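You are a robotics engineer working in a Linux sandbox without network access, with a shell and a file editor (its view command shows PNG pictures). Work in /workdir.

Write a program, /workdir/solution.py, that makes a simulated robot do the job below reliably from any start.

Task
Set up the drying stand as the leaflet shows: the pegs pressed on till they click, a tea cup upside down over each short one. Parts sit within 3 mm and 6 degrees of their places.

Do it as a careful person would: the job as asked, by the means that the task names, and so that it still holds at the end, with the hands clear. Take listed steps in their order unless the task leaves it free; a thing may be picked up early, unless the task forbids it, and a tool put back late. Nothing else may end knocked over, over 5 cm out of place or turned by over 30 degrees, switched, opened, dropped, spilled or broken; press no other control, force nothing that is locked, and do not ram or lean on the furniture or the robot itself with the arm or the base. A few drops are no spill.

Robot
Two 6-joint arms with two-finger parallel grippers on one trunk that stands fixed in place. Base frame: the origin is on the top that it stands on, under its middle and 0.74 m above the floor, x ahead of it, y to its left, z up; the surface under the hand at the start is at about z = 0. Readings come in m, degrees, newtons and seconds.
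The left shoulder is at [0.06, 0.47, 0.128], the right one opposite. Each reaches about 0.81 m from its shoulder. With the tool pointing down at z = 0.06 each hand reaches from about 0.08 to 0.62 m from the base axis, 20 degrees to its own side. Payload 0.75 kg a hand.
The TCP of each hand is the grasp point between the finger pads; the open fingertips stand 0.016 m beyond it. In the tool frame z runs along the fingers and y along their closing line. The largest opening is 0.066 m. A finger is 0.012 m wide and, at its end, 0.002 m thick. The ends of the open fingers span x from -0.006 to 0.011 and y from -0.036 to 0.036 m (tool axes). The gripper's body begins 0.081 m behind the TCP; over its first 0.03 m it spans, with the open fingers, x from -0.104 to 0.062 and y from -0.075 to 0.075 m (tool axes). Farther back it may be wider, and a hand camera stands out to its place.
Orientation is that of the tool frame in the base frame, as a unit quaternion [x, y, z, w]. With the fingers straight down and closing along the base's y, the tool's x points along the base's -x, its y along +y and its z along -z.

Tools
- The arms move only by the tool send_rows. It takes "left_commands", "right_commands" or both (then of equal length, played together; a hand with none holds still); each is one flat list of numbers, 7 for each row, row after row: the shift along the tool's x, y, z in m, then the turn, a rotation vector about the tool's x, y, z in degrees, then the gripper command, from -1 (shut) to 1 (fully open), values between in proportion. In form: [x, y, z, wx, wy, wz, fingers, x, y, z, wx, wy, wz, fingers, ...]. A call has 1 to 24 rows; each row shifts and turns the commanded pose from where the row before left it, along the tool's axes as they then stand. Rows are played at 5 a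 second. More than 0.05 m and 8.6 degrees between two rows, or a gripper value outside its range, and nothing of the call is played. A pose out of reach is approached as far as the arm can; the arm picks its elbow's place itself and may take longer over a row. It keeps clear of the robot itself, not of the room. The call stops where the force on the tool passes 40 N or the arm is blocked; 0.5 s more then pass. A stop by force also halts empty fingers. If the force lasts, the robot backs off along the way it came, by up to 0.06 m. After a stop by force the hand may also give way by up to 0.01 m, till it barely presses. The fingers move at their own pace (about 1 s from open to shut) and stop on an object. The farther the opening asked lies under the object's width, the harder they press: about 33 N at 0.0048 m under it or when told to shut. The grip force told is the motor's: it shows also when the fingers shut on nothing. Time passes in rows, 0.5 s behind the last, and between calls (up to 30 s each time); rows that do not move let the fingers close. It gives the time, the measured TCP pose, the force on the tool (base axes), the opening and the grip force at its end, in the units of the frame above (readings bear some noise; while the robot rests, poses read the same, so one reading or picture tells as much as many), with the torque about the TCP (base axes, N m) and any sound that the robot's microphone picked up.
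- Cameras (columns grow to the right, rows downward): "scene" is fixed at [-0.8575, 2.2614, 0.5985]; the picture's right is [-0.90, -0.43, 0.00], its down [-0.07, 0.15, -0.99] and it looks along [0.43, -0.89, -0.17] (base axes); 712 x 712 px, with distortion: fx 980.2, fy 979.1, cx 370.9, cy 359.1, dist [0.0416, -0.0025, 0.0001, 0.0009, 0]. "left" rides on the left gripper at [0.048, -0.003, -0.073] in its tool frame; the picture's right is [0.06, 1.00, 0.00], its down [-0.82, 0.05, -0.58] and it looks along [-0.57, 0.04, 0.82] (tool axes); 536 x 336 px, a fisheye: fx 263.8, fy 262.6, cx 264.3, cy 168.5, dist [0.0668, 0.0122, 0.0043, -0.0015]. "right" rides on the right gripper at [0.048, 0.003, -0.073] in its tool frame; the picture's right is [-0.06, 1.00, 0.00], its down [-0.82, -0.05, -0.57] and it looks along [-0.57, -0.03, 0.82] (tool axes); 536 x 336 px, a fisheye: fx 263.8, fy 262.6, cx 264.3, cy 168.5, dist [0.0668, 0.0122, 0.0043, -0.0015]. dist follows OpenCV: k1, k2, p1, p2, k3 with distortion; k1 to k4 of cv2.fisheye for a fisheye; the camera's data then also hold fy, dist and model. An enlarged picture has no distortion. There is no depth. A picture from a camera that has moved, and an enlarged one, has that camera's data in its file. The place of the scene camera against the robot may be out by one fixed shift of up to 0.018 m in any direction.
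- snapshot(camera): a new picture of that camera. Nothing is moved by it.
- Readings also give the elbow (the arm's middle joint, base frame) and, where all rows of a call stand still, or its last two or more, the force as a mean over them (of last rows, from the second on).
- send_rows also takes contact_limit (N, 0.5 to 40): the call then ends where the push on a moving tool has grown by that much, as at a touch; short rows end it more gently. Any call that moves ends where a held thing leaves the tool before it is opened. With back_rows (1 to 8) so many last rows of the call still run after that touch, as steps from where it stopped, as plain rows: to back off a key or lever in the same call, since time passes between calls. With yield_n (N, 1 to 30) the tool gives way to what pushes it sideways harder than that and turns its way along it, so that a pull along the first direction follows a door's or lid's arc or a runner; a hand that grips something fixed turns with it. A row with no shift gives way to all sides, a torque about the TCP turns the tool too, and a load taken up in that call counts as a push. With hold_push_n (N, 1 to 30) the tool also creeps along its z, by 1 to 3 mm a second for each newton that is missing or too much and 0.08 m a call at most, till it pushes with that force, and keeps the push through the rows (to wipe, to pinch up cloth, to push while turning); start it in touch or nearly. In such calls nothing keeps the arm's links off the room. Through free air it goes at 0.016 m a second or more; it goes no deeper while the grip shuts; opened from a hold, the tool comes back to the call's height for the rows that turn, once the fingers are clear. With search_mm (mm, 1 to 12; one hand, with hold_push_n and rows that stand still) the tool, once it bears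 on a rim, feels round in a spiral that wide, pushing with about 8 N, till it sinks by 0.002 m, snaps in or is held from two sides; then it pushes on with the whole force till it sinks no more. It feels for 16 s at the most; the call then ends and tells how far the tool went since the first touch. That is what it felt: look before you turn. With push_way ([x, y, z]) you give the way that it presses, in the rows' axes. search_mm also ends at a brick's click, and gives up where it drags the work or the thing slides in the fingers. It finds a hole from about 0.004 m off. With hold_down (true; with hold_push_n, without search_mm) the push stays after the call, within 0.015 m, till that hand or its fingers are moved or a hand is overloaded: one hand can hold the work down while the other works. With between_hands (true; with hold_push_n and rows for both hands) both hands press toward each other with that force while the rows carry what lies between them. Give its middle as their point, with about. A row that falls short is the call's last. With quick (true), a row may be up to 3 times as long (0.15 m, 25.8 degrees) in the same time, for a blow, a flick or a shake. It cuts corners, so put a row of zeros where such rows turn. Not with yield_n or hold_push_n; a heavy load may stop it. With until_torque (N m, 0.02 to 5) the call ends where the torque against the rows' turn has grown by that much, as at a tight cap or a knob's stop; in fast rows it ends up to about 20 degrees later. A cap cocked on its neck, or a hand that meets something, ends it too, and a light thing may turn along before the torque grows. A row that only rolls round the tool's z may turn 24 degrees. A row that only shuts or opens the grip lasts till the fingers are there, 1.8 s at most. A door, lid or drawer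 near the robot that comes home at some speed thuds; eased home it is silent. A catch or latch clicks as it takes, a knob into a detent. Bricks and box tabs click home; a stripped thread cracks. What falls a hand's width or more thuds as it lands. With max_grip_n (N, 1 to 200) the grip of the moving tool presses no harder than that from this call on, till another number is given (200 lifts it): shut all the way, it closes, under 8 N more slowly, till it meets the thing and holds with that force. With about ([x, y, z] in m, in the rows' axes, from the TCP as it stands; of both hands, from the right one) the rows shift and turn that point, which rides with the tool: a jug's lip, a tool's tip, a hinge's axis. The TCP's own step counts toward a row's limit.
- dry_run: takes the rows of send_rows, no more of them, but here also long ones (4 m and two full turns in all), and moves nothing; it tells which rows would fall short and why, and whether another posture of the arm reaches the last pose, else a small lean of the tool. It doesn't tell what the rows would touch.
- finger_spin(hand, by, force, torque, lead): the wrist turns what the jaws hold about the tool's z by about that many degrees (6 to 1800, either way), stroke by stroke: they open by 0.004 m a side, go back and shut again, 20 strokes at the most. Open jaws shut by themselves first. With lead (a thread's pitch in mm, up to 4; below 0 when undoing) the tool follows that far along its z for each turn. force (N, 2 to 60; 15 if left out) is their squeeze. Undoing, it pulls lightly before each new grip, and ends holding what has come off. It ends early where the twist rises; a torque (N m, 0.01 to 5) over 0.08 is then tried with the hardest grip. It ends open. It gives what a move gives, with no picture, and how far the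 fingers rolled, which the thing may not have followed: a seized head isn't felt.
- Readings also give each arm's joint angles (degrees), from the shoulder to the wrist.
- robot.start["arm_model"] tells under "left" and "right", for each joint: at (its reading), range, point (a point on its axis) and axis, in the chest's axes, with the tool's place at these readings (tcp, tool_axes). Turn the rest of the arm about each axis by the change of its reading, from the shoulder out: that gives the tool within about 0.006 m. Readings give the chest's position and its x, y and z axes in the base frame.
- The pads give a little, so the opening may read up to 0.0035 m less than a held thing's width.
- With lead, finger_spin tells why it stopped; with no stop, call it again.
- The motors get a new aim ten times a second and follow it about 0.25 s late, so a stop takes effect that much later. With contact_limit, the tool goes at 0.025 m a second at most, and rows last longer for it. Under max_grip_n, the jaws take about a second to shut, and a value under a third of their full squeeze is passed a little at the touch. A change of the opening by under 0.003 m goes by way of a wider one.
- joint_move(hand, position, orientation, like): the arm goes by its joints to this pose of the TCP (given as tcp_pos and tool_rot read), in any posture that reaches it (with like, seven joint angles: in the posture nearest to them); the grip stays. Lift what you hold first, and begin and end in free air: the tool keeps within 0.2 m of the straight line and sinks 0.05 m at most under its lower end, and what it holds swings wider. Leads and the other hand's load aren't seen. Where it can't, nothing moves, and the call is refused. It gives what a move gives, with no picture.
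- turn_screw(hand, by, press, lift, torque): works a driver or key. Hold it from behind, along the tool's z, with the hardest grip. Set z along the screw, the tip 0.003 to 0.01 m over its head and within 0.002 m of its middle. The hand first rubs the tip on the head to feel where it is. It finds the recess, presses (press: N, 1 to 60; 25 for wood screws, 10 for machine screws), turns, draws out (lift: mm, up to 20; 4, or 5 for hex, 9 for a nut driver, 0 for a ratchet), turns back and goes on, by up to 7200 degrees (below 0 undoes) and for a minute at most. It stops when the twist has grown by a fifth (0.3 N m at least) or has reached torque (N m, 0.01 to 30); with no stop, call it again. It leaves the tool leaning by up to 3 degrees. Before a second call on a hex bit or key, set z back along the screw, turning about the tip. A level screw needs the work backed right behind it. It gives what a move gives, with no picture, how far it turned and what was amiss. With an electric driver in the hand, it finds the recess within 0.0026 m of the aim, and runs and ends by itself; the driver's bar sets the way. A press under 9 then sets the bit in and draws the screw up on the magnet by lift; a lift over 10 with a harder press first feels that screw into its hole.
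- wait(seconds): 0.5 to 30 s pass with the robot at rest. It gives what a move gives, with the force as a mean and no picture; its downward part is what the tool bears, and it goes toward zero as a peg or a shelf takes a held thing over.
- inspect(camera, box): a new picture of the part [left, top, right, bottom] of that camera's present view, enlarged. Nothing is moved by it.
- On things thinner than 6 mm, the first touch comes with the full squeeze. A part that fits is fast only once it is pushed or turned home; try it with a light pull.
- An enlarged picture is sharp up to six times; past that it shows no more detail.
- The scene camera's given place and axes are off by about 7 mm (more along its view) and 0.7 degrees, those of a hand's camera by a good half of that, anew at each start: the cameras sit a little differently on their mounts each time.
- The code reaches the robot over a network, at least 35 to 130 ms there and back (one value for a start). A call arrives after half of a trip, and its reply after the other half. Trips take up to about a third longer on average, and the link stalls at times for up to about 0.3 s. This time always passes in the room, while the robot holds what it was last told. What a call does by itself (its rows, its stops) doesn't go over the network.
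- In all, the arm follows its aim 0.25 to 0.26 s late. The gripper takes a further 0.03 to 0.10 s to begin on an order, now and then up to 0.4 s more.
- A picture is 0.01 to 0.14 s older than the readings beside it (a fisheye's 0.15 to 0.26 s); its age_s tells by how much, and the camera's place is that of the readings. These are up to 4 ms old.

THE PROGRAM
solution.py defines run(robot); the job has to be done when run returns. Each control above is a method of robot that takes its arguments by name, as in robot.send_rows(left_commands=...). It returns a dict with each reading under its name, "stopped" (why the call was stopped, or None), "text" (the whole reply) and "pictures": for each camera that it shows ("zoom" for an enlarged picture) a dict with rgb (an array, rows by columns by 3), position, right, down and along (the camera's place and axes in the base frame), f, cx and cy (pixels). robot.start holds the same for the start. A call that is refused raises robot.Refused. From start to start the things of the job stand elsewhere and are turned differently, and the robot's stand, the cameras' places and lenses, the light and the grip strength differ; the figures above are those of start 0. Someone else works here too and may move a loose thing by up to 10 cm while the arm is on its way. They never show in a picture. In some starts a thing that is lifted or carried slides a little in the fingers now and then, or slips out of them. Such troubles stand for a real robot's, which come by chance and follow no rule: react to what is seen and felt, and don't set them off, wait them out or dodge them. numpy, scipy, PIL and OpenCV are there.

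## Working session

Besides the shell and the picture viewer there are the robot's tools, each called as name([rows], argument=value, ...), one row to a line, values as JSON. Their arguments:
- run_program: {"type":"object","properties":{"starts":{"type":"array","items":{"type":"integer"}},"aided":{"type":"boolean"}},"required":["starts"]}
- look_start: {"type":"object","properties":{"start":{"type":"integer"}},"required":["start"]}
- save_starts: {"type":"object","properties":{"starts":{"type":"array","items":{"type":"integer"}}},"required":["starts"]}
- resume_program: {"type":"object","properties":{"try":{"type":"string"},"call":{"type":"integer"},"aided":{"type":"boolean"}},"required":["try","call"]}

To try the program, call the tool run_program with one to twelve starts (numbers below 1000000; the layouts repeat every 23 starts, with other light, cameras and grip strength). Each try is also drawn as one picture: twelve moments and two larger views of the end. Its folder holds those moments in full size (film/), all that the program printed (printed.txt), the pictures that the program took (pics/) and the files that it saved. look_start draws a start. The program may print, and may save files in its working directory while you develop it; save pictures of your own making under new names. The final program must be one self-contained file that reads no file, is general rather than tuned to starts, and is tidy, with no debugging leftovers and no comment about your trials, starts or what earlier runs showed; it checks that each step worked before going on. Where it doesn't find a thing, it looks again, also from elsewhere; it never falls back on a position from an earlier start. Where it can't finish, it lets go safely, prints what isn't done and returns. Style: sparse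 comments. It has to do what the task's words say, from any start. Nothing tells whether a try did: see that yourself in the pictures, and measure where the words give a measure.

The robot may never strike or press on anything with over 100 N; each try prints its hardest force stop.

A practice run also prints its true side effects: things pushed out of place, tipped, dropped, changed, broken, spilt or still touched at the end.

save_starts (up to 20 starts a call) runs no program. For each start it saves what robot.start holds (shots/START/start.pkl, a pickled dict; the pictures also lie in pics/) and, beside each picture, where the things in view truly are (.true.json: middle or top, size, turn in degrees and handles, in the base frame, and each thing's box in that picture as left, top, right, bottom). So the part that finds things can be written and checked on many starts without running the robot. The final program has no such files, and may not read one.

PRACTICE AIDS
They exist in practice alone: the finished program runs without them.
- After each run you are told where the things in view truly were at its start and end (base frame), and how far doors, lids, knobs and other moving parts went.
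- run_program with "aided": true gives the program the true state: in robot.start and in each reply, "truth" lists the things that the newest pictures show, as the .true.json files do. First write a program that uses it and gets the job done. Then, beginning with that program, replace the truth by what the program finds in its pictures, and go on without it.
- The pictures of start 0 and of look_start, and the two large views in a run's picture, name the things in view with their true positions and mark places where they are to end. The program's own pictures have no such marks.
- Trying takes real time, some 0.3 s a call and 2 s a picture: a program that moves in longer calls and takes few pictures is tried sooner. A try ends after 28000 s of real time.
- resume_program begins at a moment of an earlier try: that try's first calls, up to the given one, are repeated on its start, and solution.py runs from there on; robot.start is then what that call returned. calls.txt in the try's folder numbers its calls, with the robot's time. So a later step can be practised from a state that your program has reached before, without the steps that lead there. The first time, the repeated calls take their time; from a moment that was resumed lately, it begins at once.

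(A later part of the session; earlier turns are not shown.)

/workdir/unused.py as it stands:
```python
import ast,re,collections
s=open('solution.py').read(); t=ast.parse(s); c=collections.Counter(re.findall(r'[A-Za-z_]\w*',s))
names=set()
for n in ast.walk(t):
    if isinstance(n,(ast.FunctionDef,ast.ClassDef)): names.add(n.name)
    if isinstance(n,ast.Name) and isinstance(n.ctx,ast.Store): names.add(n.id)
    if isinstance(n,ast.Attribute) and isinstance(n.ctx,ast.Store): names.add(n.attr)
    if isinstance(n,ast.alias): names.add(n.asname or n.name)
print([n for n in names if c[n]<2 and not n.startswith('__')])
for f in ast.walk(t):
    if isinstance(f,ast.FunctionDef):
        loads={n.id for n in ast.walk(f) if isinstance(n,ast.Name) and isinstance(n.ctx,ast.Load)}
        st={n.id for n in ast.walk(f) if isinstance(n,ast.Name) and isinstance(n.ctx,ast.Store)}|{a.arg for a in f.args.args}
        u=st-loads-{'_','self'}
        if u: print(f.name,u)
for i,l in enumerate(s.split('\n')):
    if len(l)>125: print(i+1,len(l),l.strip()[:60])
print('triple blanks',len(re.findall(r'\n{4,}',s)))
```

View /workdir/runs/020_start108/film.png

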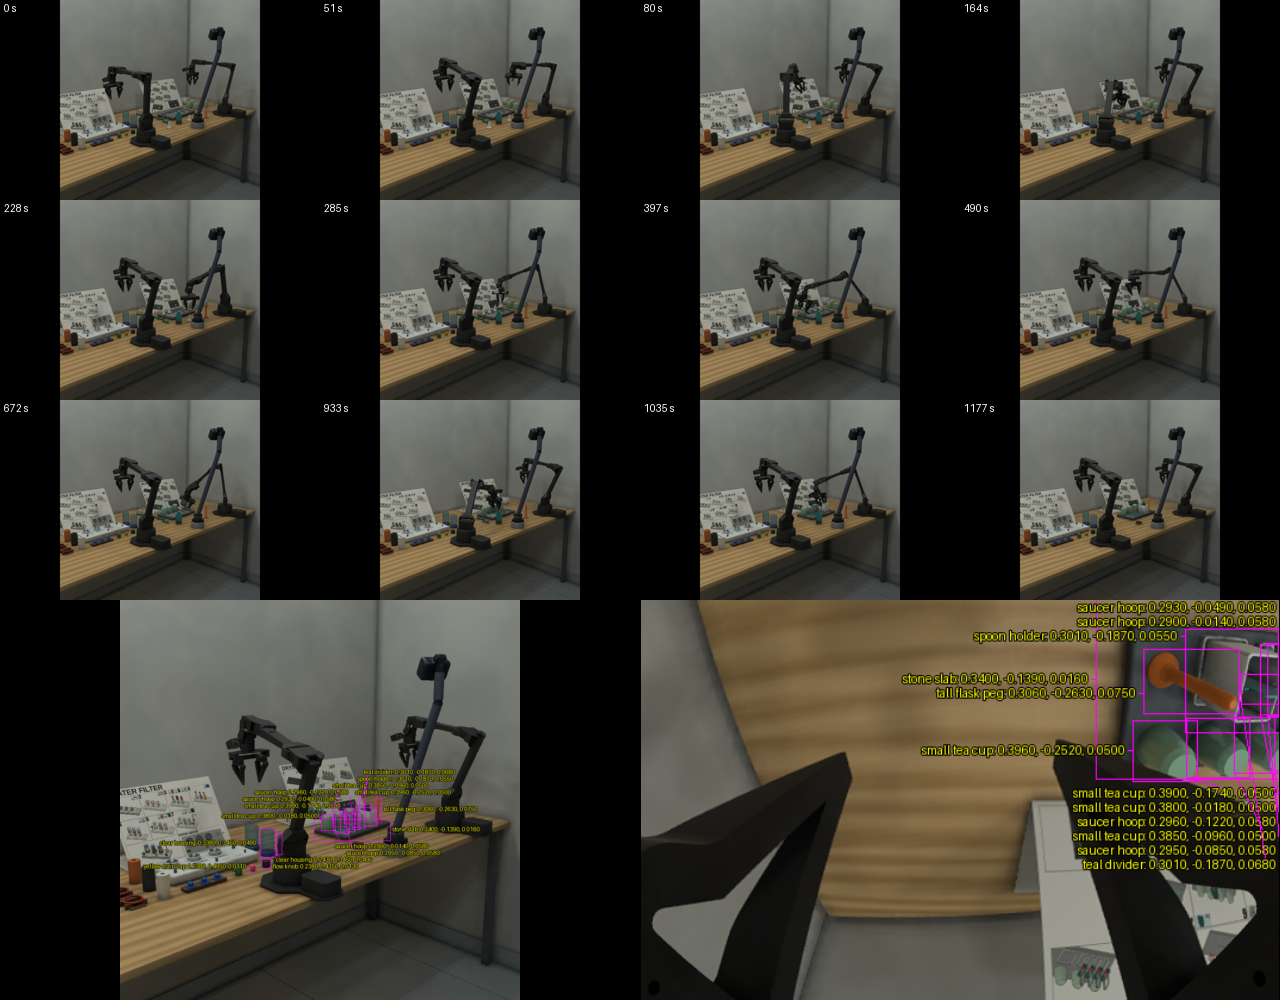

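```bash
cd /workdir; cat build.py; python build.py; python unused.py; wc -l solution.py; for f in src/*.py; do echo "$f: $(head -c 60 $f | head -2 | tr '\n' '|')"; done; diff -r src tmp/src_020 && echo same
```

```text
import glob,sys
parts=[open(f).read() for f in sorted(glob.glob('/workdir/src/*.py'))]
parts+=[open(f).read() for f in sys.argv[1:]]
open('/workdir/solution.py','w').write(''.join(parts).rstrip()+'\n')
[]
triple blanks 1
1813 solution.py
src/10_geometry.py: """Sets up the drying stand with the two hand cameras.||
src/20_view.py: # ----------------------------------------------------------
src/25_hand.py: # ----------------------------------------------------------
src/30_slab.py: # ----------------------------------------------------------
src/40_calibration.py: # ----------------------------------------------------------
src/45_parts.py: # ----------------------------------------------------------
src/46_boxes.py: # ----------------------------------------------------------
src/47_finding.py: # ----------------------------------------------------------
src/48_room.py: ||
src/50_arm.py: # ----------------------------------------------------------
src/55_table.py: # ------------------------------------------------------ wha
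src/60_plan.py: # ----------------------------------------------------------
src/65_errand.py: # ----------------------------------------------------------
src/70_job.py: # ----------------------------------------------------------
same
```

```bash
cd /workdir; tail -c 120 src/47_finding.py | cat -A | tail -5; head -5 src/48_room.py | cat -A; sed -n 1,470p solution.py
```

```text
(pose)$
            likely[(clearance(boxes_of(kind, pose), FLOOR) < 0.012).reshape(CELLS_SHAPE)] = 0$
    return found$
$
$
$
$
# ------------------------------------------------------------------- the room$
$
ROBOT_BOXES = np.array([(0, side * 0.47, 0, 0.168, 0.106, 0.085, 0.025, 0) for side in (1, -1)]$
"""Sets up the drying stand with the two hand cameras.

The hands look the table over, which gives the arms' true geometry, the slab, the parts and the obstacles.
Each part is then taken, measured in the hand, let down gently into its place and checked there.
Whenever something is not as expected, the hand is cleared and the table is looked over anew.
"""
import copy
from collections import namedtuple
from contextlib import suppress
from functools import lru_cache
from itertools import permutations, product

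import cv2
import numpy as np
from scipy.spatial.transform import Rotation

MM = 0.001
DEG = np.pi / 180
UP = np.array([0.0, 0.0, 1.0])
HANDS = ("left", "right")


def rot(vector):
    return cv2.Rodrigues(np.asarray(vector, float))[0]


def rotvec(matrix):
    return Rotation.from_matrix(matrix).as_rotvec()


def rot_x(a):
    c, s = np.cos(a), np.sin(a)
    return np.array([[1, 0, 0], [0, c, -s], [0, s, c]])


def rot_y(a):
    c, s = np.cos(a), np.sin(a)
    return np.array([[c, 0, s], [0, 1, 0], [-s, 0, c]])


def rot_z(a):
    c, s = np.cos(a), np.sin(a)
    return np.array([[c, -s, 0], [s, c, 0], [0, 0, 1]])


def norm(v):
    return float(np.linalg.norm(v))


class Pose:
    def __init__(self, p=(0, 0, 0), R=None):
        self.p = np.array(p, float)
        self.R = np.eye(3) if R is None else R

    def __mul__(self, other):
        return Pose(self.p + self.R @ other.p, self.R @ other.R)

    def __call__(self, points):
        return np.asarray(points) @ self.R.T + self.p

    def inv(self):
        return Pose(-self.R.T @ self.p, self.R.T)

    def moved(self, x=0.0, y=0.0, z=0.0):
        return Pose(self.p + (x, y, z), self.R)

    def plus(self, d):
        return Pose(self.p + d[:3], rot(d[3:]) @ self.R)

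    def minus(self, other):
        return np.r_[self.p - other.p, rotvec(self.R @ other.R.T)]

    @property
    def yaw(self):
        return np.arctan2(self.R[1, 0], self.R[0, 0])

    @property
    def tilt(self):
        return np.arccos(np.clip(self.R[2, 2], -1, 1))


def standing(x, y, yaw=0.0, z=0.0):
    return Pose((x, y, z), rot_z(yaw))


def tool_axes(heading, lean=0.0, roll=0.0):
    """Fingers down, the camera looking toward heading, the tips leaning that way."""
    return rot_z(heading) @ rot_y(-lean) @ rot_x(roll) @ np.diag([-1.0, 1.0, -1.0])


# ---------------------------------------------------------------- kinematics

UPPER_ARM = np.array([0.05955, 0.0, 0.3])
FOREARM = 0.3
WRIST_TO_TCP = 0.1997
LINK_TO_TOOL = np.array([[0, 0, 1.0], [0, 1, 0], [-1, 0, 0]])
FULL_REACH = norm(UPPER_ARM) + FOREARM


def chain(shoulder, q):
    """The tool's pose, and a point on and the direction of each joint's axis."""
    waist = rot_z(q[0])
    upper = waist @ rot_y(q[1])
    fore = upper @ rot_y(q[2])
    elbow = shoulder + upper @ UPPER_ARM
    wrist = elbow + fore[:, 0] * FOREARM
    hand = fore @ rot_x(q[3]) @ rot_y(q[4])
    tool = Pose(wrist + hand[:, 0] * WRIST_TO_TCP, hand @ rot_x(q[5]) @ LINK_TO_TOOL)
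    points = np.array([shoulder, shoulder, elbow, wrist, wrist, wrist])
    axes = np.array([UP, upper[:, 1], upper[:, 1], fore[:, 0], hand[:, 1], hand[:, 0]])
    return tool, points, axes


def stretch(shoulder, tool):
    return norm(tool.p - tool.R[:, 2] * WRIST_TO_TCP - shoulder)


def joints_for(shoulder, tool):
    link = tool.R @ LINK_TO_TOOL.T
    w = tool.p - link[:, 0] * WRIST_TO_TCP - shoulder
    a, r = norm(UPPER_ARM), np.hypot(w[0], w[1])
    d = min(norm(w), FULL_REACH - 1e-5)
    rise = np.arctan2(w[2], r) + np.arccos(np.clip((a * a + d * d - FOREARM**2) / (2 * a * d), -1, 1))
    q0 = np.arctan2(w[1], w[0])
    q1 = np.arctan2(UPPER_ARM[2], UPPER_ARM[0]) - rise
    q2 = -np.arctan2(w[2] - a * np.sin(rise), r - a * np.cos(rise)) - q1
    m = (rot_z(q0) @ rot_y(q1 + q2)).T @ link
    return np.array([q0, q1, q2, np.arctan2(m[1, 0], -m[2, 0]),
                     np.arccos(np.clip(m[0, 0], -1, 1)), np.arctan2(m[0, 1], m[0, 2])])


# ------------------------------------------------------------------ pictures

WOOD = np.array([130.0, 110.0, 80.0])


def white_balance(pictures):
    """Channel gains that give the table top its usual colour."""
    f = np.vstack([p["rgb"][::2, ::2].reshape(-1, 3) for p in pictures]).astype("f4")
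    r, g, b = f.T
    wood = f[(r > 1.3 * b) & (r > 45) & (g < r) & (g > 1.1 * b) & (r < 1.5 * g)]
    if len(wood) < 200:
        return np.ones(3)
    return WOOD / (np.median(wood / wood[:, 1:2], 0) * np.median(wood[:, 1]))


def camera_reading(picture):
    axes = np.array([picture["right"], picture["down"], picture["along"]], float).T
    return Pose(picture["position"], Rotation.from_matrix(axes).as_matrix())


def sample(image, uv):
    uv = uv.astype("f4")
    flat = uv.ndim == 2
    out = cv2.remap(image, uv[None] if flat else uv, None, cv2.INTER_LINEAR, borderMode=cv2.BORDER_REPLICATE)
    return out[0] if flat else out


def ramp(x, zero, one):
    return np.clip((x - zero) / (one - zero), 0, 1)


class View:
    """A white-balanced picture with its lens and the camera's pose."""

    def __init__(self, picture, gain, pose):
        self.rgb = (picture["rgb"] * gain).astype("f4")
        self.size = np.array(self.rgb.shape[1::-1])
        self.focal = np.array([picture["f"], picture.get("fy", picture["f"])])
        self.centre = np.array([picture["cx"], picture["cy"]])
        self.fisheye = picture.get("model") == "fisheye"
        self.k = np.array(picture["dist"], float) if self.fisheye else None
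        self.pose = pose
        self.hidden = np.zeros(self.rgb.shape[:2], np.uint8)
        self.unmasked = None

    def _bend(self, t):
        s, k = t * t, self.k
        return 1 + s * (k[0] + s * (k[1] + s * (k[2] + s * k[3])))

    def lens(self, q):
        if self.fisheye:
            r = np.hypot(q[..., 0], q[..., 1]) + 1e-12
            t = np.minimum(np.arctan2(r, q[..., 2]), 1.6)
            return q[..., :2] * (t * self._bend(t) / r)[..., None] * self.focal + self.centre
        return q[..., :2] / np.maximum(q[..., 2:], 1e-3) * self.focal + self.centre

    def project(self, points):
        return self.lens((points - self.pose.p) @ self.pose.R)

    def inside(self, uv, margin=2):
        return ((uv > margin) & (uv < self.size - 1 - margin)).all(-1)

    def visible(self, uv, margin=2):
        return self.inside(uv, margin) & (sample(self.hidden, uv) == 0)

    def paint(self, pieces, pose, grow=0, onto=None):
        """Mask of convex pieces standing at pose."""
        mask = np.zeros_like(self.hidden)
        to_camera = self.pose.inv() * pose
        for piece in pieces:
            q = to_camera(piece)
            if q[:, 2].max() < 0.01:
                continue
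            ring = q[hull_of(q)[0]]
            steps = np.linspace(0, 1, 7 if len(ring) < 24 else 2)[:-1, None]
            line = ring[:, None] + (np.roll(ring, -1, 0) - ring)[:, None] * steps
            uv = np.clip(self.lens(line.reshape(-1, 3)), -20000, 20000)
            cv2.fillPoly(mask, [np.round(uv * 8).astype(np.int32)], 1, shift=3)
        if grow:
            mask = cv2.dilate(mask, np.ones((2 * grow + 1, 2 * grow + 1), np.uint8))
        return mask if onto is None else mask | onto

    def without(self, things):
        """The same picture with those things masked."""
        view = copy.copy(self)
        view.unmasked = self.unmasked or self
        for thing in things:
            if self.inside(self.project(thing.pose.p), -150):
                view.hidden = self.paint(thing.kind.pieces + thing.kind.wires, thing.pose, 2, view.hidden)
        return view

    def colour(self, name):
        return colour_map(self.unmasked or self, name)


@lru_cache(maxsize=28)
def colour_map(view, name):
    """How much each pixel looks like that material, from 0 to 1."""
    r, g, b = cv2.split(cv2.GaussianBlur(view.rgb, (0, 0), 0.7) + 3)
    if name == "gray":
        return (r + g + b) / 3
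    red, blue = np.log(r / g), np.log(b / g)
    return MATERIALS[name](cold=blue - red, green=-red - 0.6 * blue - 0.025, blue=blue, light=g)


MATERIALS = {
    "green": lambda cold, green, blue, light: (
        ramp(green, 0.05, 0.13) * ramp(green, 0.5, 0.4) * ramp(blue, -0.03, -0.09) * ramp(light, 25, 38)),
    "teal": lambda cold, green, blue, light: ramp(green, 0.2, 0.45) * ramp(blue, 0.2, 0.1) * ramp(light, 18, 28),
    "glossy teal": lambda cold, green, blue, light: ramp(green, 0.07, 0.22) * ramp(blue, 0.12, 0.04) * ramp(light, 18, 28),
    "orange": lambda cold, green, blue, light: ramp(cold, -0.75, -1.05) * ramp(light, 12, 20),
    "white": lambda cold, green, blue, light: (
        ramp(cold, -0.3, -0.15) * ramp(green, 0.13, 0.07) * ramp(light, 40, 55)
        * np.maximum(ramp(cold, 0.14, 0.08), ramp(light, 100, 125))),
    "pale": lambda cold, green, blue, light: (
        ramp(cold, -0.42, -0.24) * ramp(green, 0.13, 0.07) * ramp(light, 30, 45)
        * np.maximum(ramp(cold, 0.16, 0.1), ramp(light, 100, 125))),
    "stone": lambda cold, green, blue, light: (
        ramp(cold, -0.12, 0.05) * ramp(green, 0.25, 0.15) * ramp(light, 24, 34) * ramp(light, 125, 105)),
    "wood": lambda cold, green, blue, light: (
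        ramp(cold, -0.2, -0.32) * ramp(green, 0.13, 0.07) * ramp(cold, -1.0, -0.8) * ramp(light, 25, 35)),
    "other": lambda **pixels: 1 - MATERIALS["wood"](**pixels),
}


def hull_of(q, toward=None):
    """Indices of the outline of camera-frame points, and all of them on a plane that faces the camera."""
    z = q.mean(0) if toward is None else toward
    z = z / norm(z)
    x = np.array([z[2], 0, -z[0]]) / (np.hypot(z[0], z[2]) + 1e-9)
    y = np.array([z[1] * x[2], z[2] * x[0] - z[0] * x[2], -z[1] * x[0]])
    flat = np.stack([q @ x, q @ y], -1) / np.maximum(q @ z, 1e-3)[:, None]
    return cv2.convexHull(flat.astype("f4"), returnPoints=False)[:, 0], flat


def outline(pieces, to_camera, count):
    """Points on the silhouette of a union of convex pieces, with their tangents."""
    toward = to_camera(np.vstack(pieces).mean(0))
    rings = []
    for piece in pieces:
        index, flat = hull_of(to_camera(piece), toward)
        a = flat[index]
        edge = np.roll(a, -1, 0) - a
        rings.append((piece[index], a, edge, np.linalg.norm(edge, axis=1) + 1e-12))
    whole = np.vstack([ring[1] for ring in rings]).astype("f4")
    step = cv2.arcLength(cv2.convexHull(whole), True) / count
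    points, tangents = [], []
    for i, (corner, a, edge, length) in enumerate(rings):
        ends = np.cumsum(length)
        s = np.arange(step / 2, ends[-1], step)
        k = np.searchsorted(ends, s)
        t = (1 - (ends[k] - s) / length[k])[:, None]
        out = edge[k][:, ::-1] * (1, -1) / length[k, None]
        probe = a[k] + edge[k] * t + out * step * 0.05
        free = np.ones(len(s), bool)
        for j, (_, b, other, _) in enumerate(rings):
            if j != i:
                d = probe[:, None] - b
                free &= (other[:, 0] * d[..., 1] - other[:, 1] * d[..., 0]).min(1) < 0
        along = (np.roll(corner, -1, 0) - corner)[k]
        points.append((corner[k] + along * t)[free])
        tangents.append((along / np.linalg.norm(along, axis=1, keepdims=True))[free])
    return np.vstack(points), np.vstack(tangents)


def edge_frames(view, to_camera, points, tangents):
    """Pixels of edge points, with the edge's direction and its outward normal there."""
    uv = view.lens(to_camera(points))
    t = view.lens(to_camera(points + tangents * 1e-4)) - uv
    t /= np.linalg.norm(t, axis=1, keepdims=True) + 1e-12
    return uv, t, t[:, ::-1] * (1, -1)


def profiles(image, uv, t, n, offsets):
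    line = uv[:, None] + n[:, None] * offsets[..., None]
    return sum(sample(image, line + t[:, None] * k) for k in (-1, 0, 1)) / 3


def best_peak(score, offsets):
    i = np.clip(score.argmax(1), 1, score.shape[1] - 2)
    rows = np.arange(len(score))
    a, b, c = score[rows, i - 1], score[rows, i], score[rows, i + 1]
    fine = np.clip(0.5 * (a - c) / np.minimum(a - 2 * b + c, -1e-6), -1, 1)
    return offsets[i] + fine * (offsets[1] - offsets[0]), np.where((b >= a) & (b >= c), b, 0)


def rim_marks(view, to_camera, points, normals, reach):
    """Where thin white rims show in a picture: model points, pixels and normals."""
    offsets = np.arange(-reach, reach + 0.01, 0.5)[None]
    gray = view.colour("gray")
    uv, t, n = edge_frames(view, to_camera, points, np.cross(UP, normals))
    width = np.abs(((view.lens(to_camera(points + normals * 0.003)) - uv) * n).sum(1))
    width = np.maximum(width, 2.5)[:, None]
    top = sum(profiles(gray, uv, t, n, offsets + width * k) for k in (-0.2, 0, 0.2)) / 3
    a, b = (profiles(gray, uv, t, n, offsets + width * k) for k in (-0.9, 0.9))
    shift, height = best_peak(top - (a + b) / 2, offsets[0])
    at = uv + n * shift[:, None]
    sides = np.maximum(sample(gray, at + n * width), sample(gray, at - n * width))
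    good = (height > 14) & (sample(gray, at) > sides + 8) & view.visible(at, 4) & (sample(view.colour("white"), at) > 0.5)
    return points[good], at[good], n[good]


def solve_pose(residuals, pose, prior, prior_info, rounds=4):
    """Robust Gauss-Newton on a pose; residuals come in standard deviations."""
    for _ in range(rounds):
        r = residuals(pose)
        jac = np.array([residuals(pose.plus(d)) - r for d in np.eye(6) * 1e-6]).T / 1e-6
        w = 1 / (1 + (r / 1.5) ** 2)
        info = jac.T @ (jac * w[:, None])
        pose = pose.plus(-np.linalg.solve(info + prior_info, jac.T @ (w * r) + prior_info @ pose.minus(prior)))
    return pose, info, residuals(pose)


def spread(*sigmas):
    return np.diag(1 / np.square(np.array(sigmas, float)))


# ------------------------------------------------------------------ the hand

FULL_OPENING = 0.066
# Cross-sections of a finger: z, x from, x to, y from and y to beyond half the opening, in mm.
FINGER = [(15, -2.5, 9, 0, 2.5), (-42, -19, 21, 4, 34)]
FINGER_ROOT = [(-41, -19, 21, 4, 42), (-48, -22, 28.5, 4, 42), (-62, -26, 30, 5, 42), (-81, -30, 22, 6, 42)]


def section_corners(sections, opening, side):
    return np.array([(x * MM, side * (opening / 2 + y * MM), z * MM)
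                     for z, x0, x1, y0, y1 in sections for x in (x0, x1) for y in (y0, y1)])


def finger_pieces(opening):
    return [section_corners(s, opening, side) for s in (FINGER, FINGER_ROOT) for side in (1, -1)]


@lru_cache(maxsize=16)
def finger_points(opening):
    """Points over both fingers' surfaces, closer together toward the tips."""
    tip, base = np.array(FINGER, float)
    sections = [tip + (base - tip) * t for t in (0, 0.1, 0.2, 0.33, 0.47, 0.62, 0.8)] + FINGER_ROOT
    points = [(x * MM, opening / 2 + y * MM, z * MM) for z, x0, x1, y0, y1 in sections
              for x in (x0, (x0 + x1) / 2, x1) for y in (y0, (y0 + y1) / 2, y1)]
    return np.vstack([points, np.multiply(points, (1, -1, 1))])


def lattice(*axes):
    return np.stack(np.meshgrid(*axes, indexing="ij"), -1).reshape(-1, len(axes))


BODY_POINTS = np.vstack([
    lattice(np.linspace(-0.104, 0.062, 9), np.linspace(-0.075, 0.075, 8), [-0.081]),
    lattice(np.linspace(-0.104, 0.062, 5), [-0.08, -0.03, 0.03, 0.08], [-0.11, -0.14]),
    lattice([0.04, 0.065], [-0.022, 0, 0.022], [-0.062]),
    lattice([-0.045, 0.045], [-0.04, 0.04], [-0.18, -0.22])])


# ------------------------------------------------------------------ the slab

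SLAB_HALF = (0.09, 0.16)
SLAB_TOP = 0.02
SLAB_ROUND = 0.003
FRAME_TOP = 0.0277
STUD_TOP = 0.032
STUDS = [(0.048, 0.117 - 0.078 * i) for i in range(4)]
TALL_STUD = (-0.042, -0.122)
HOOP_FRAMES = [(-0.042, 0.128 - 0.036 * i) for i in range(4)]
HOLDER_FRAME = (-0.042, -0.046)
FRAMES = [(*c, 0.035, 0.011) for c in HOOP_FRAMES] + [(*HOLDER_FRAME, 0.038, 0.031)]


def rectangle(x, y, a, b, z, step, inset):
    """Points along a rectangle's sides and their outward normals."""
    points, normals = [], []
    for s in (1, -1):
        for t in np.linspace(inset - a, a - inset, 2 + int(2 * (a - inset) / step)):
            points.append((x + t, y + s * b, z))
            normals.append((0, s, 0))
        for t in np.linspace(inset - b, b - inset, 2 + int(2 * (b - inset) / step)):
            points.append((x + s * a, y + t, z))
            normals.append((s, 0, 0))
    return np.array(points), np.array(normals, float)


RIMS, RIM_NORMALS = (np.vstack(v) for v in zip(*(rectangle(*f, FRAME_TOP, 0.007, 0.007) for f in FRAMES)))
EDGES, EDGE_NORMALS = rectangle(0, 0, *np.subtract(SLAB_HALF, SLAB_ROUND), 0.015, 0.006, 0.008)


def spot_slab(view):
    """A rough pose of the slab from the pattern of its white frames, and how well it matches."""
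    cell = 0.002
    xs, ys = np.arange(0.1, 0.7, cell), np.arange(-0.55, 0.3, cell)
    grid = np.stack(np.broadcast_arrays(xs[:, None], ys[None], FRAME_TOP), -1)
    uv = view.project(grid)
    seen = view.visible(uv)
    gray = sample(view.colour("gray"), uv)
    stone = cv2.blur(sample(view.colour("stone"), uv) * seen, (11, 11))
    ridge = ramp(gray - cv2.morphologyEx(gray, cv2.MORPH_OPEN, np.ones((5, 5))), 5, 45) * seen * (stone > 0.3)
    ridge = cv2.GaussianBlur(ridge.astype("f4"), (0, 0), 1)
    wood = (sample(view.colour("wood"), uv) * seen).astype("f4")
    signs = np.array([(1, 1), (1, -1), (-1, -1), (-1, 1)])
    best = (-np.inf,)
    for yaw in np.arange(-21, 22, 3) * DEG:
        for scale in (0.94, 1.0, 1.06):
            def corners(x, y, a, b):
                p = (signs * (a, b) + (x, y)) @ rot_z(yaw)[:2, :2].T * scale / cell
                return [np.round((p[:, ::-1] + (100, 75)) * 16).astype(np.int32)]
            lines, body = np.zeros((2, 150, 200), "f4")
            for frame in FRAMES:
                cv2.polylines(lines, corners(*frame), True, 1, 1, shift=4)
            cv2.fillPoly(body, corners(0, 0, *SLAB_HALF), 1, shift=4)
            lines = cv2.GaussianBlur(lines, (0, 0), 1)
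            lines -= cv2.GaussianBlur(lines, (0, 0), 4)
            score = (cv2.matchTemplate(ridge, lines, cv2.TM_CCORR) / scale
                     - 0.01 * cv2.matchTemplate(wood, body, cv2.TM_CCORR))
            _, top, _, (j, i) = cv2.minMaxLoc(score)
            if top > best[0]:
                best = (top, standing(xs[i + 75], ys[j + 100], yaw), scale)
    top, slab, scale = best
    seen_at = view.project(slab(RIMS * (scale, scale, 1)))
    keep = view.inside(seen_at)
    start = slab.inv() * view.pose
    camera = solve_pose(lambda c: (view.lens(c.inv()(RIMS[keep])) - seen_at[keep]).ravel() / 10, start, start,
                        spread(1, 1, 1, 0.03, 0.03, 0.03))[0]
    return camera, top


def slab_marks(view, camera, reach):
    """The frames' rims and the slab's far edges in the picture: model points, pixels and normals."""
    to_camera = camera.inv()
    offsets = np.arange(-reach, reach + 0.01, 0.5)[None]
    ray = EDGES - camera.p
    ahead = (ray * EDGE_NORMALS).sum(1, keepdims=True)
    touch = EDGE_NORMALS * -ray[:, 2:] + UP * ahead
    points = EDGES + SLAB_ROUND * touch / np.linalg.norm(touch, axis=1, keepdims=True)
    uv, t, n = edge_frames(view, to_camera, points, np.cross(EDGE_NORMALS, UP))
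    n *= np.sign(((view.lens(to_camera(points + EDGE_NORMALS * 1e-3)) - uv) * n).sum(1, keepdims=True))
    warm = view.rgb[..., 0] - 0.5 * view.rgb[..., 2]
    shift, height = best_peak(profiles(warm, uv, t, n, offsets + 1) - profiles(warm, uv, t, n, offsets - 1), offsets[0])
    at = uv + n * shift[:, None]
    good = ((height > 6) & (ahead[:, 0] > 0.005) & view.visible(at, 5)
```

```bash
cd /workdir; sed -i '1,2d' src/48_room.py; head -2 src/48_room.py; python build.py; python unused.py; sed -n 470,900p solution.py
```

```text
# ------------------------------------------------------------------- the room

[]
triple blanks 0
    good = ((height > 6) & (ahead[:, 0] > 0.005) & view.visible(at, 5)
            & (sample(view.colour("stone"), at - 4 * n) > 0.5) & (sample(view.colour("wood"), at + 3.5 * n) > 0.5))
    rims = rim_marks(view, to_camera, RIMS, RIM_NORMALS, reach)
    return [np.vstack(v) for v in zip(rims, (points[good], at[good], n[good]))]


def track_slab(view, prior, prior_info, reaches=(6, 4, 2.5, 2)):
    """The camera's pose in the slab's frame, the picture's information on it and the number of marks that fit."""
    camera, info, fitting = prior, np.zeros((6, 6)), 0
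    for reach in reaches:
        points, at, n = slab_marks(view, camera, reach)
        if len(points) < 8:
            return prior, np.zeros((6, 6)), 0
        sigma = max(0.4, reach / 5)
        camera, info, r = solve_pose(lambda c: ((view.lens(c.inv()(points)) - at) * n).sum(1) / sigma,
                                     camera, prior, prior_info, 3)
        fitting = int((np.abs(r) < 1.5).sum())
    return camera, info, fitting


# --------------------------------------------------------------- calibration

ARM_SPREAD = np.r_[np.array([2, 1, 1, 3, 3, 3]) * DEG, [3 * MM] * 3, [0.4 * DEG] * 3,
                   1 * MM, 1 * MM, 1.5 * MM, 0.25 * DEG, 0.25 * DEG]
READING_NOISE = np.diag(np.square([0.25 * MM] * 3 + [0.06 * DEG] * 3))


class Kinematics:
    """One arm's true geometry: joint zeros, the camera's mount and the seat of its base."""

    def __init__(self, shoulder, mount):
        self.shoulder = shoulder
        self.given_mount = mount
        self.set(np.zeros(len(ARM_SPREAD)))

    def set(self, errors):
        self.errors = errors
        self.zeros = errors[:6]
        self.mount = self.given_mount.plus(errors[6:12])
        tip = rot((*errors[15:17], 0))
        self.base = Pose(self.shoulder + errors[12:15] - tip @ self.shoulder, tip)

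    def tool(self, q):
        return self.base * chain(self.shoulder, q + self.zeros)[0]

    def camera(self, q):
        return self.tool(q) * self.mount

    def joints(self, tool):
        return joints_for(self.shoulder, self.base.inv() * tool) - self.zeros

    def joints_of(self, picture):
        return joints_for(self.shoulder, camera_reading(picture) * self.given_mount.inv())


class Calibration:
    """Fits both arms' errors and the slab's pose to the hand cameras' sightings of the slab."""

    def __init__(self, kinematics):
        self.kinematics = kinematics
        self.sightings = []
        self.slab = None

    def add(self, hand, q, camera, info):
        if self.slab is None:
            rough = self.kinematics[hand].camera(q) * camera.inv()
            self.slab = standing(*rough.p[:2], rough.yaw)
        self.sightings.append((hand, q, camera, np.linalg.inv(np.linalg.inv(info + np.eye(6)) + READING_NOISE)))

    def _set(self, x):
        n = len(ARM_SPREAD)
        for i, hand in enumerate(HANDS):
            self.kinematics[hand].set(x[i * n:(i + 1) * n])
        self.slab = standing(*x[-3:])

    def _misfits(self, x):
        self._set(x)
        to_slab = self.slab.inv()
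        return np.array([(to_slab * self.kinematics[hand].camera(q)).minus(camera)
                         for hand, q, camera, _ in self.sightings])

    def solve(self):
        """Returns each sighting's misfit as a chi-square."""
        x = np.r_[(*(self.kinematics[hand].errors for hand in HANDS), self.slab.p[:2], self.slab.yaw)]
        prior = np.diag(np.r_[np.tile(ARM_SPREAD, 2) ** -2, 0, 0, 0])
        weights = np.array([s[3] for s in self.sightings])
        for softness in (1e6, 1e4, 300, 30, 30):
            r = self._misfits(x)
            jac = np.stack([self._misfits(x + d) - r for d in np.eye(len(x)) * 1e-6], -1) / 1e-6
            chi = np.einsum("ni,nij,nj->n", r, weights, r)
            weighted = np.einsum("nik,nij->nkj", jac, weights / (1 + chi / softness)[:, None, None])
            normal = np.einsum("nkj,njl->kl", weighted, jac) + prior
            x = x - np.linalg.solve(normal, np.einsum("nkj,nj->k", weighted, r) + prior @ x)
        r = self._misfits(x)
        return np.einsum("ni,nij,nj->n", r, weights, r)


class HandView(View):
    """A hand camera's picture, placed by the arm's joint angles, with the fingers masked."""

    def __init__(self, picture, gain, hand, kinematics, q, opening):
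        super().__init__(picture, gain, None)
        self.hand, self.kinematics, self.q, self.opening = hand, kinematics, q, opening
        self.aimed = chain(kinematics.shoulder, q)[0] * kinematics.given_mount
        self.aimed = self.aimed.inv() * camera_reading(picture)
        self.place()

    def place(self):
        self.tool = self.kinematics.tool(self.q)
        self.pose = self.tool * self.kinematics.mount * self.aimed
        self.hidden = self.paint(finger_pieces(self.opening), self.tool, 2 + int(self.focal[0] / 200))


def calibrate(views, kinematics):
    """Sets the arms' errors; returns the slab's pose and how many pictures of each hand agree with it."""
    fit = Calibration(kinematics)
    for hand in HANDS:
        spotted = sorted(((*spot_slab(view), view) for view in views if view.hand == hand), key=lambda s: -s[1])
        for camera, score, view in spotted[:5]:
            camera, info, marks = track_slab(view, camera, spread(*[0.03] * 3, *[0.1] * 3))
            if score > max(35, 0.55 * spotted[0][1]) and marks > 80:
                fit.add(hand, view.q, camera, info)
    for reaches in ((6, 4, 2.5, 2), (4, 2.5, 2), (2.5, 2), None):
        if not fit.sightings:
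            return None, dict.fromkeys(HANDS, 0)
        misfits = fit.solve()
        for view in views:
            view.place()
        if reaches is None:
            return fit.slab, {hand: sum(s[0] == hand and m < 60 for s, m in zip(fit.sightings, misfits)) for hand in HANDS}
        fit.sightings = []
        for view in views:
            camera, info, marks = track_slab(view, fit.slab.inv() * view.pose, spread(*[0.01] * 3, *[0.03] * 3), reaches)
            if marks > 70:
                fit.add(view.hand, view.q, camera, info)


# ------------------------------------------------------------------ the parts

def turned(*profile):
    """A convex body of revolution from (radius, height) pairs in mm."""
    a = np.linspace(0, 2 * np.pi, 48, endpoint=False)
    return np.vstack([np.c_[r * np.cos(a), r * np.sin(a), np.full(len(a), z)] for r, z in profile]) * MM


def block(a, b, low, high, corner, bevel):
    """A box with rounded upright corners and bevelled edges, from half sizes and heights in mm."""
    angle = np.linspace(0, np.pi / 2, 5)
    rings = [(low, bevel), (low + 0.3 * bevel, 0.3 * bevel), (low + bevel, 0),
             (high - bevel, 0), (high - 0.3 * bevel, 0.3 * bevel), (high, bevel)]
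    return np.array([(sx * (a - corner + (corner - less) * np.cos(t)), sy * (b - corner + (corner - less) * np.sin(t)), z)
                     for z, less in rings for sx in (1, -1) for sy in (1, -1) for t in angle]) * MM


def plate(thickness, *profile):
    """An upright plate from (half width, height) pairs in mm."""
    return np.array([(sx * a, sy * thickness / 2, z) for a, z in profile for sx in (1, -1) for sy in (1, -1)]) * MM


def rod(a, b, radius):
    return np.vstack([np.add(end, radius * np.vstack([np.eye(3), -np.eye(3)])) for end in (a, b)]) * MM


class Kind:
    """A sort of thing: its colour, the convex pieces that show it, and upright boxes (mm) that hold it."""

    def __init__(self, name, material, pieces, boxes, core, period=0.0, foot=0.0, count=1):
        self.name, self.material, self.pieces = name, material, pieces
        self.seated, self.wires = pieces, []
        self.boxes = np.array(boxes) * MM
        self.core = UP * core * MM
        self.period, self.foot, self.count = period, foot, count
        self.height = self.boxes[:, 3].max()
        ring = np.array([(np.cos(t), np.sin(t)) for t in np.arange(12) * 30 * DEG]).round(6)
        lows = [0, *self.boxes[:-1, 3]]
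        self.points = np.array([(*(np.sign(d) * (a - corner, b - corner) + d * corner), z)
                                for (a, b, corner, top), low in zip(self.boxes, lows)
                                for z in np.linspace(low, top, 2 + int((top - low) / 0.025)) for d in ring])


def peg_kind(name, material, height, rim, count):
    pieces = [turned((19.7, rim), (19.7, 2.7), (11, 11)), turned((10, 11), (7, 17)),
              turned((7, 11), (7, height - 5), (4, height))]
    return Kind(name, material, pieces, [(19.5, 19.5, 19.5, 5), (15, 15, 15, 13), (8, 8, 8, height)], 6, count=count)


PEG = peg_kind("short peg", "white", 48, 1.0, 4)
TALL_PEG = peg_kind("tall peg", "orange", 110, 0, 1)
CUP = Kind("cup", "green", [turned((27, 0), (26, 20), (24.5, 36), (22.3, 51.5), (18, 60))],
           [(27, 27, 27, 36), (24.5, 24.5, 24.5, 60)], 30, count=4)
HOOP = Kind("hoop", "teal", [block(32, 8, 0, 12, 2, 1)], [(32, 8, 2, 12), (25.5, 2.5, 2.5, 75)], 7, np.pi, count=4)
HOLDER = Kind("spoon holder", "pale", [block(35, 28, 0, 70, 6, 1.8)], [(35, 28, 6, 70)], 35, np.pi)
DIVIDER = Kind("divider", "glossy teal",
               [plate(3, (20.3, 0), (24.3, 4), (24.3, 66)), plate(3, (18, 60), (18, 83), (16.5, 86.5), (13, 88))],
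               [(24.3, 1.5, 1.5, 66), (18, 1.5, 1.5, 88)], 45, np.pi, foot=0.006)
WIRE = [(-23, 0, 12), (-23, 0, 58), (-15, 0, 70), (0, 0, 73), (15, 0, 70), (23, 0, 58), (23, 0, 12)]
HOOP.wires = [rod(a, b, 3) for a, b in zip(WIRE, WIRE[1:])]
HOOP.seated = [block(32, 8, 9, 12, 2, 1)]
HOLDER.seated = [block(35, 28, 12, 70, 6, 1.8)]
DIVIDER.seated = [plate(3, (18, 68), (18, 83), (16.5, 86.5), (13, 88))]
KINDS = (CUP, TALL_PEG, HOOP, DIVIDER, HOLDER, PEG)


class Thing:
    def __init__(self, kind, pose):
        self.kind, self.pose = kind, pose
        self.place = None


def part_marks(view, pieces, material, pose, reach):
    """Where a part's outline shows in a picture: model points, pixels, normals, and how many were in sight."""
    to_camera = view.pose.inv() * pose
    points, tangents = outline(pieces, to_camera, 140)
    uv, t, n = edge_frames(view, to_camera, points, tangents)
    seen = view.visible(uv, 3)
    if seen.sum() < 4:
        return np.zeros((0, 3)), np.zeros((0, 2)), np.zeros((0, 2)), 0
    points, uv, t, n = points[seen], uv[seen], t[seen], n[seen]
    scale = view.focal[0] / norm(to_camera(points.mean(0)))
    reach = max(1.5, reach * scale)
    offsets = np.arange(-reach - 0.5, reach + 0.6, 0.5)[None]
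    likeness = view.colour(material)
    step = np.linalg.norm(profiles(view.rgb, uv, t, n, offsets + 0.8) - profiles(view.rgb, uv, t, n, offsets - 0.8), axis=2)
    inner, outer = (profiles(likeness, uv, t, n, offsets + k)
                    for k in (-max(2, 1.2 * MM * scale), max(2.5, 0.8 * MM * scale)))
    gate = ramp(inner - outer, 0.1, 0.6)
    shift, height = best_peak(step * gate * (1 - 0.3 * (offsets / reach) ** 2), offsets[0])
    at = uv + n * shift[:, None]
    good = (height > 5) & view.visible(at, 3)
    return points[good], at[good], n[good], len(points)


def fit_part(views, pieces, material, prior, prior_info, reaches=(4 * MM, 2 * MM, MM)):
    """A part's pose from its outlines, their information on it, and per view the marks that fit and those in sight."""
    pose, info, tally = prior, np.zeros((6, 6)), np.zeros((len(views), 2))
    for reach in reaches:
        marks = [part_marks(view, pieces, material, pose, reach) for view in views]
        if sum(len(m[0]) for m in marks) < 8:
            return prior, np.zeros((6, 6)), np.array([(0, m[3]) for m in marks]).reshape(-1, 2)
        sigmas = [max(0.5, max(reach / 4, 0.3 * MM) * view.focal[0] / norm(view.pose.p - pose.p)) for view in views]

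        def misfit(p):
            return np.concatenate([((view.project(p(points)) - at) * n).sum(1) / sigma
                                   for view, (points, at, n, _), sigma in zip(views, marks, sigmas)])
        pose, info, r = solve_pose(misfit, pose, prior, prior_info, 3)
        each = np.split(np.abs(r) < 2, np.cumsum([len(m[0]) for m in marks])[:-1])
        tally = np.array([(e.sum(), m[3]) for e, m in zip(each, marks)])
    return pose, info, tally


ON_TABLE = spread(0.02, 0.02, 0.03 * MM, 0.02 * DEG, 0.02 * DEG, 0.5)
ASKEW = spread(0.02, 0.02, 3 * MM, 5 * DEG, 5 * DEG, 0.5)
TUMBLED = spread(0.02, 0.02, 8 * MM, 15 * DEG, 15 * DEG, 15 * DEG)
LYING, TOPPLED = 95 * DEG, 20 * DEG


def tipped(kind, tilt, level=0.0):
    """A part tilted toward x, with its core over the origin and its lowest point at that level."""
    R = rot_y(tilt)
    return Pose((-R[0] @ kind.core, 0, level - (np.vstack(kind.pieces) @ R[2]).min()), R)


def rests_of(kind, level):
    """How a part may have come to rest on the table or on the slab, and how freely it may differ from that."""
    rests = [(Pose(UP * (level + 0.004)), ASKEW) if level else (Pose(UP * kind.foot), ON_TABLE)]
    if kind is CUP:
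        rests += [(tipped(kind, tilt * DEG, level), TUMBLED) for tilt in (95, 180, 72, 50, 25, 122, 150)]
    return rests


# ------------------------------------------------------------------ obstacles
# An obstacle is an upright box with round corners: x, y, yaw, half length, half width, corner, top, slope of the top.

HOLDER_WALLS = np.array([(0, 0, 35, 28, 55), (33.5, 0, 1.5, 28, 70), (-33.5, 0, 1.5, 28, 70),
                         (0, 25, 35, 3, 70), (0, -25, 35, 3, 70)]) * MM


def boxes_of(kind, pose):
    if pose.tilt < 10 * DEG and kind is HOLDER:
        return np.array([(*pose((x, y, 0))[:2], pose.yaw, a, b, 0, pose.p[2] + top, 0) for x, y, a, b, top in HOLDER_WALLS])
    if pose.tilt < 10 * DEG:
        return np.array([(*pose.p[:2], pose.yaw, a, b, corner, pose.p[2] + top, 0) for a, b, corner, top in kind.boxes])
    points = pose(kind.points)
    return box_round(points[:, :2], points[:, 2].max())


def box_round(points, top, corner=0.0):
    centre, size, angle = cv2.minAreaRect(points.astype("f4"))
    half = np.divide(size, 2)
    return np.array([(*centre, angle * DEG, *half, min(corner, *half), top, 0)])


def clearance(boxes, points, each=False):
    """Each point's distance from the nearest box, or from each."""
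    x, y, yaw, a, b, corner, top, slope = np.asarray(boxes, "f4").T[:, :, None]
    px, py, pz = np.asarray(points, "f4").T
    c, s = np.cos(yaw), np.sin(yaw)
    along = (px - x) * c + (py - y) * s
    u, v = np.abs(along) - a + corner, np.abs((py - y) * c - (px - x) * s) - b + corner
    side = np.hypot(np.maximum(u, 0), np.maximum(v, 0)) + np.minimum(np.maximum(u, v), 0) - corner
    over = (pz - top - slope * along) / np.hypot(1, slope)
    apart = np.where((side > 0) & (over > 0) & (slope == 0), np.hypot(side, over), np.maximum(side, over))
    return apart if each else apart.min(0)


# ------------------------------------------------------------- finding things

CELL = 0.004
TABLE = np.array([(-0.068, -0.8), (0.8, 0.6)])
CELLS = lattice(*(np.arange(a, b, CELL) for a, b in TABLE.T))
FLOOR = np.c_[CELLS, np.zeros(len(CELLS))]
CELLS_SHAPE = tuple(len(np.unique(c)) for c in CELLS.T)


def likeness_map(views, material, z):
    """For each cell of the table, the share of the pictures that show that material at height z; and their number."""
    points = np.c_[CELLS, np.full(len(CELLS), z)].astype("f4")
    total, weight = np.zeros((2, *CELLS_SHAPE), "f4")
    for view in views:
        ray = (points - view.pose.p.astype("f4")).reshape(*CELLS_SHAPE, 3)
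        uv = view.lens(ray @ view.pose.R.astype("f4"))
        w = view.visible(uv) * ramp(np.hypot(ray[..., 0], ray[..., 1]), 0.55, 0.3)
        total += sample(view.colour(material), uv) * w
        weight += w
    return total / (weight + 0.1), weight


def views_of(views, point, most=7):
    sees = [v for v in views if norm(v.pose.p - point) < 0.55 and v.visible(v.project(point[None]), 5)[0]]
    return sorted(sees, key=lambda v: norm(v.pose.p - point))[:most]


def match(views, kind, rest, place, span=0.015):
    """The pose near place whose outlines best part the thing's colour from the rest, and that contrast."""
    period = kind.period if np.sin(rest.tilt) < 0.1 else 2 * np.pi
    steps = np.arange(-span, span + 1e-6, 0.003)
    shifts = lattice(steps, steps, [0])
    maps = [(cv2.dilate(v.colour(kind.material), np.ones((3, 3))), v.colour(kind.material)) for v in views]
    best = (0.0, standing(*place) * rest)
    for yaw in np.arange(0, period or 1e-6, 12 * DEG):
        pose = standing(*place, yaw) * rest
        total, count = np.zeros((2, len(shifts)))
        for view, (grown, plain) in zip(views, maps):
            to_camera = view.pose.inv() * pose
            points, tangents = outline(kind.pieces, to_camera, 40)
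            n = edge_frames(view, to_camera, points, tangents)[2] * view.focal[0] * 0.003 / norm(to_camera.p)
            uv = view.project(pose(points) + shifts[:, None])
            seen = view.visible(uv + n)
            total += ((sample(grown, uv - 0.6 * n) - sample(plain, uv + 1.2 * n)) * seen).sum(1)
            count += seen.sum(1)
        score = total / (count + 15)
        if score.max() > best[0]:
            best = (score.max(), pose.moved(*shifts[score.argmax()]))
    return best


def examine(views, kind, rests, place):
    """The pose near place that suits the pictures best, of those in which a part may rest, and how well it does."""
    best = (0.0, None)
    for rest, freedom in rests:
        contrast, pose = match(views, kind, rest, place)
        if contrast > 0.2 and norm(pose(kind.core)[:2] - place) > 0.013:
            contrast, pose = match(views, kind, rest, pose(kind.core)[:2])
        for _ in range(3 if freedom is TUMBLED else 1):
            pose, _, tally = fit_part(views, kind.pieces, kind.material, pose, freedom)
        quality = (contrast + tally[:, 0].sum() / (tally[:, 1].sum() + 40)) / 2 - 0.05 * (freedom is TUMBLED)
        if quality > best[0]:
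            best = (quality, pose)
        if best[0] > 0.72:
            break
    return best


def find(views, kind, level, allowed, known):
    """The poses of the parts of a kind, other than the known ones, that rest at a level among the allowed cells."""
    rests, z = rests_of(kind, level), level + kind.foot + kind.core[2]
    likely = likeness_map(views, kind.material, z)[0] ** 2 * allowed.reshape(CELLS_SHAPE)
    size = np.clip(kind.boxes[0, 0] / 3 / CELL, 1.5, 3)
    found, open_cells, count = [], allowed.copy(), kind.count - len(known)
    for _ in range(count + 7):
        peaks = cv2.GaussianBlur(likely, (0, 0), size).ravel() * open_cells
        if len(found) == count or peaks.max() < 0.04:
            break
        place = CELLS[peaks.argmax()]
        quality, pose = examine(views_of(views, np.r_[place, z]), kind, rests, place)
        open_cells &= np.linalg.norm(CELLS - place, axis=1) > 0.015
        if quality > 0.5 and all(norm(pose(kind.core) - other(kind.core)) > 0.015 for other in found + known):
            found.append(pose)
            likely[(clearance(boxes_of(kind, pose), FLOOR) < 0.012).reshape(CELLS_SHAPE)] = 0
    return found


# ------------------------------------------------------------------- the room

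ROBOT_BOXES = np.array([(0, side * 0.47, 0, 0.168, 0.106, 0.085, 0.025, 0) for side in (1, -1)]
                       + [(0.06, side * 0.47, 0, 0.065, 0.065, 0.06, 0.17, 0) for side in (1, -1)]
                       + [(0, 0, 0, 0.058, 0.058, 0.058, 0.045, 0), (-0.015, 0, 0, 0.055, 0.04, 0.035, 0.7, 0)])
LEAFLET_DEPTH, LEAFLET_HEIGHT = 0.146, 0.265
FOREIGN_HEIGHT = 0.115


def slab_boxes(slab):
    local = ([(0, 0, *SLAB_HALF, SLAB_ROUND, SLAB_TOP)]
             + [(x, y, a + 0.0015, b + 0.0015, 0.002, FRAME_TOP) for x, y, a, b in FRAMES]
             + [(*stud, 0.005, 0.005, 0.005, STUD_TOP) for stud in STUDS + [TALL_STUD]])
    return np.array([(*slab((x, y, 0))[:2], slab.yaw, *rest, 0) for x, y, *rest in local])


def patches(mask):
    count, labels = cv2.connectedComponents(mask.astype(np.uint8))
    return [CELLS[labels.ravel() == i] for i in range(1, count)]


def within(boxes, margin):
    return np.any([clearance([box], FLOOR) < margin for box in boxes], 0)


def leaflet_boxes(cells):
    """A leaflet that leans back from the front edge of its footprint."""
    ys = np.unique(cells[:, 1])
    front = np.array([cells[cells[:, 1] == y, 0].min() for y in ys]) - CELL / 2
    part = np.abs(front - np.median(front)) < 0.025
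    part[:3] = part[-3:] = False
    yaw = -np.arctan(np.polyfit(ys[part], front[part], 1)[0]) if part.sum() > 25 else 0.0
    turned_cells = cells @ rot_z(yaw)[:2, :2]
    edge = np.median((np.c_[front, ys] @ rot_z(yaw)[:2, :2])[:, 0])
    middle, half = turned_cells[:, 1].min() + np.ptp(turned_cells[:, 1]) / 2, np.ptp(turned_cells[:, 1]) / 2 + CELL
    d, h = LEAFLET_DEPTH / 2, LEAFLET_HEIGHT
    return [(*(rot_z(yaw) @ (edge + x, middle, 0))[:2], yaw, d, half, 0, top, slope)
            for x, top, slope in ((d, h / 2, h / LEAFLET_DEPTH), (3 * d, h, 0))]
```

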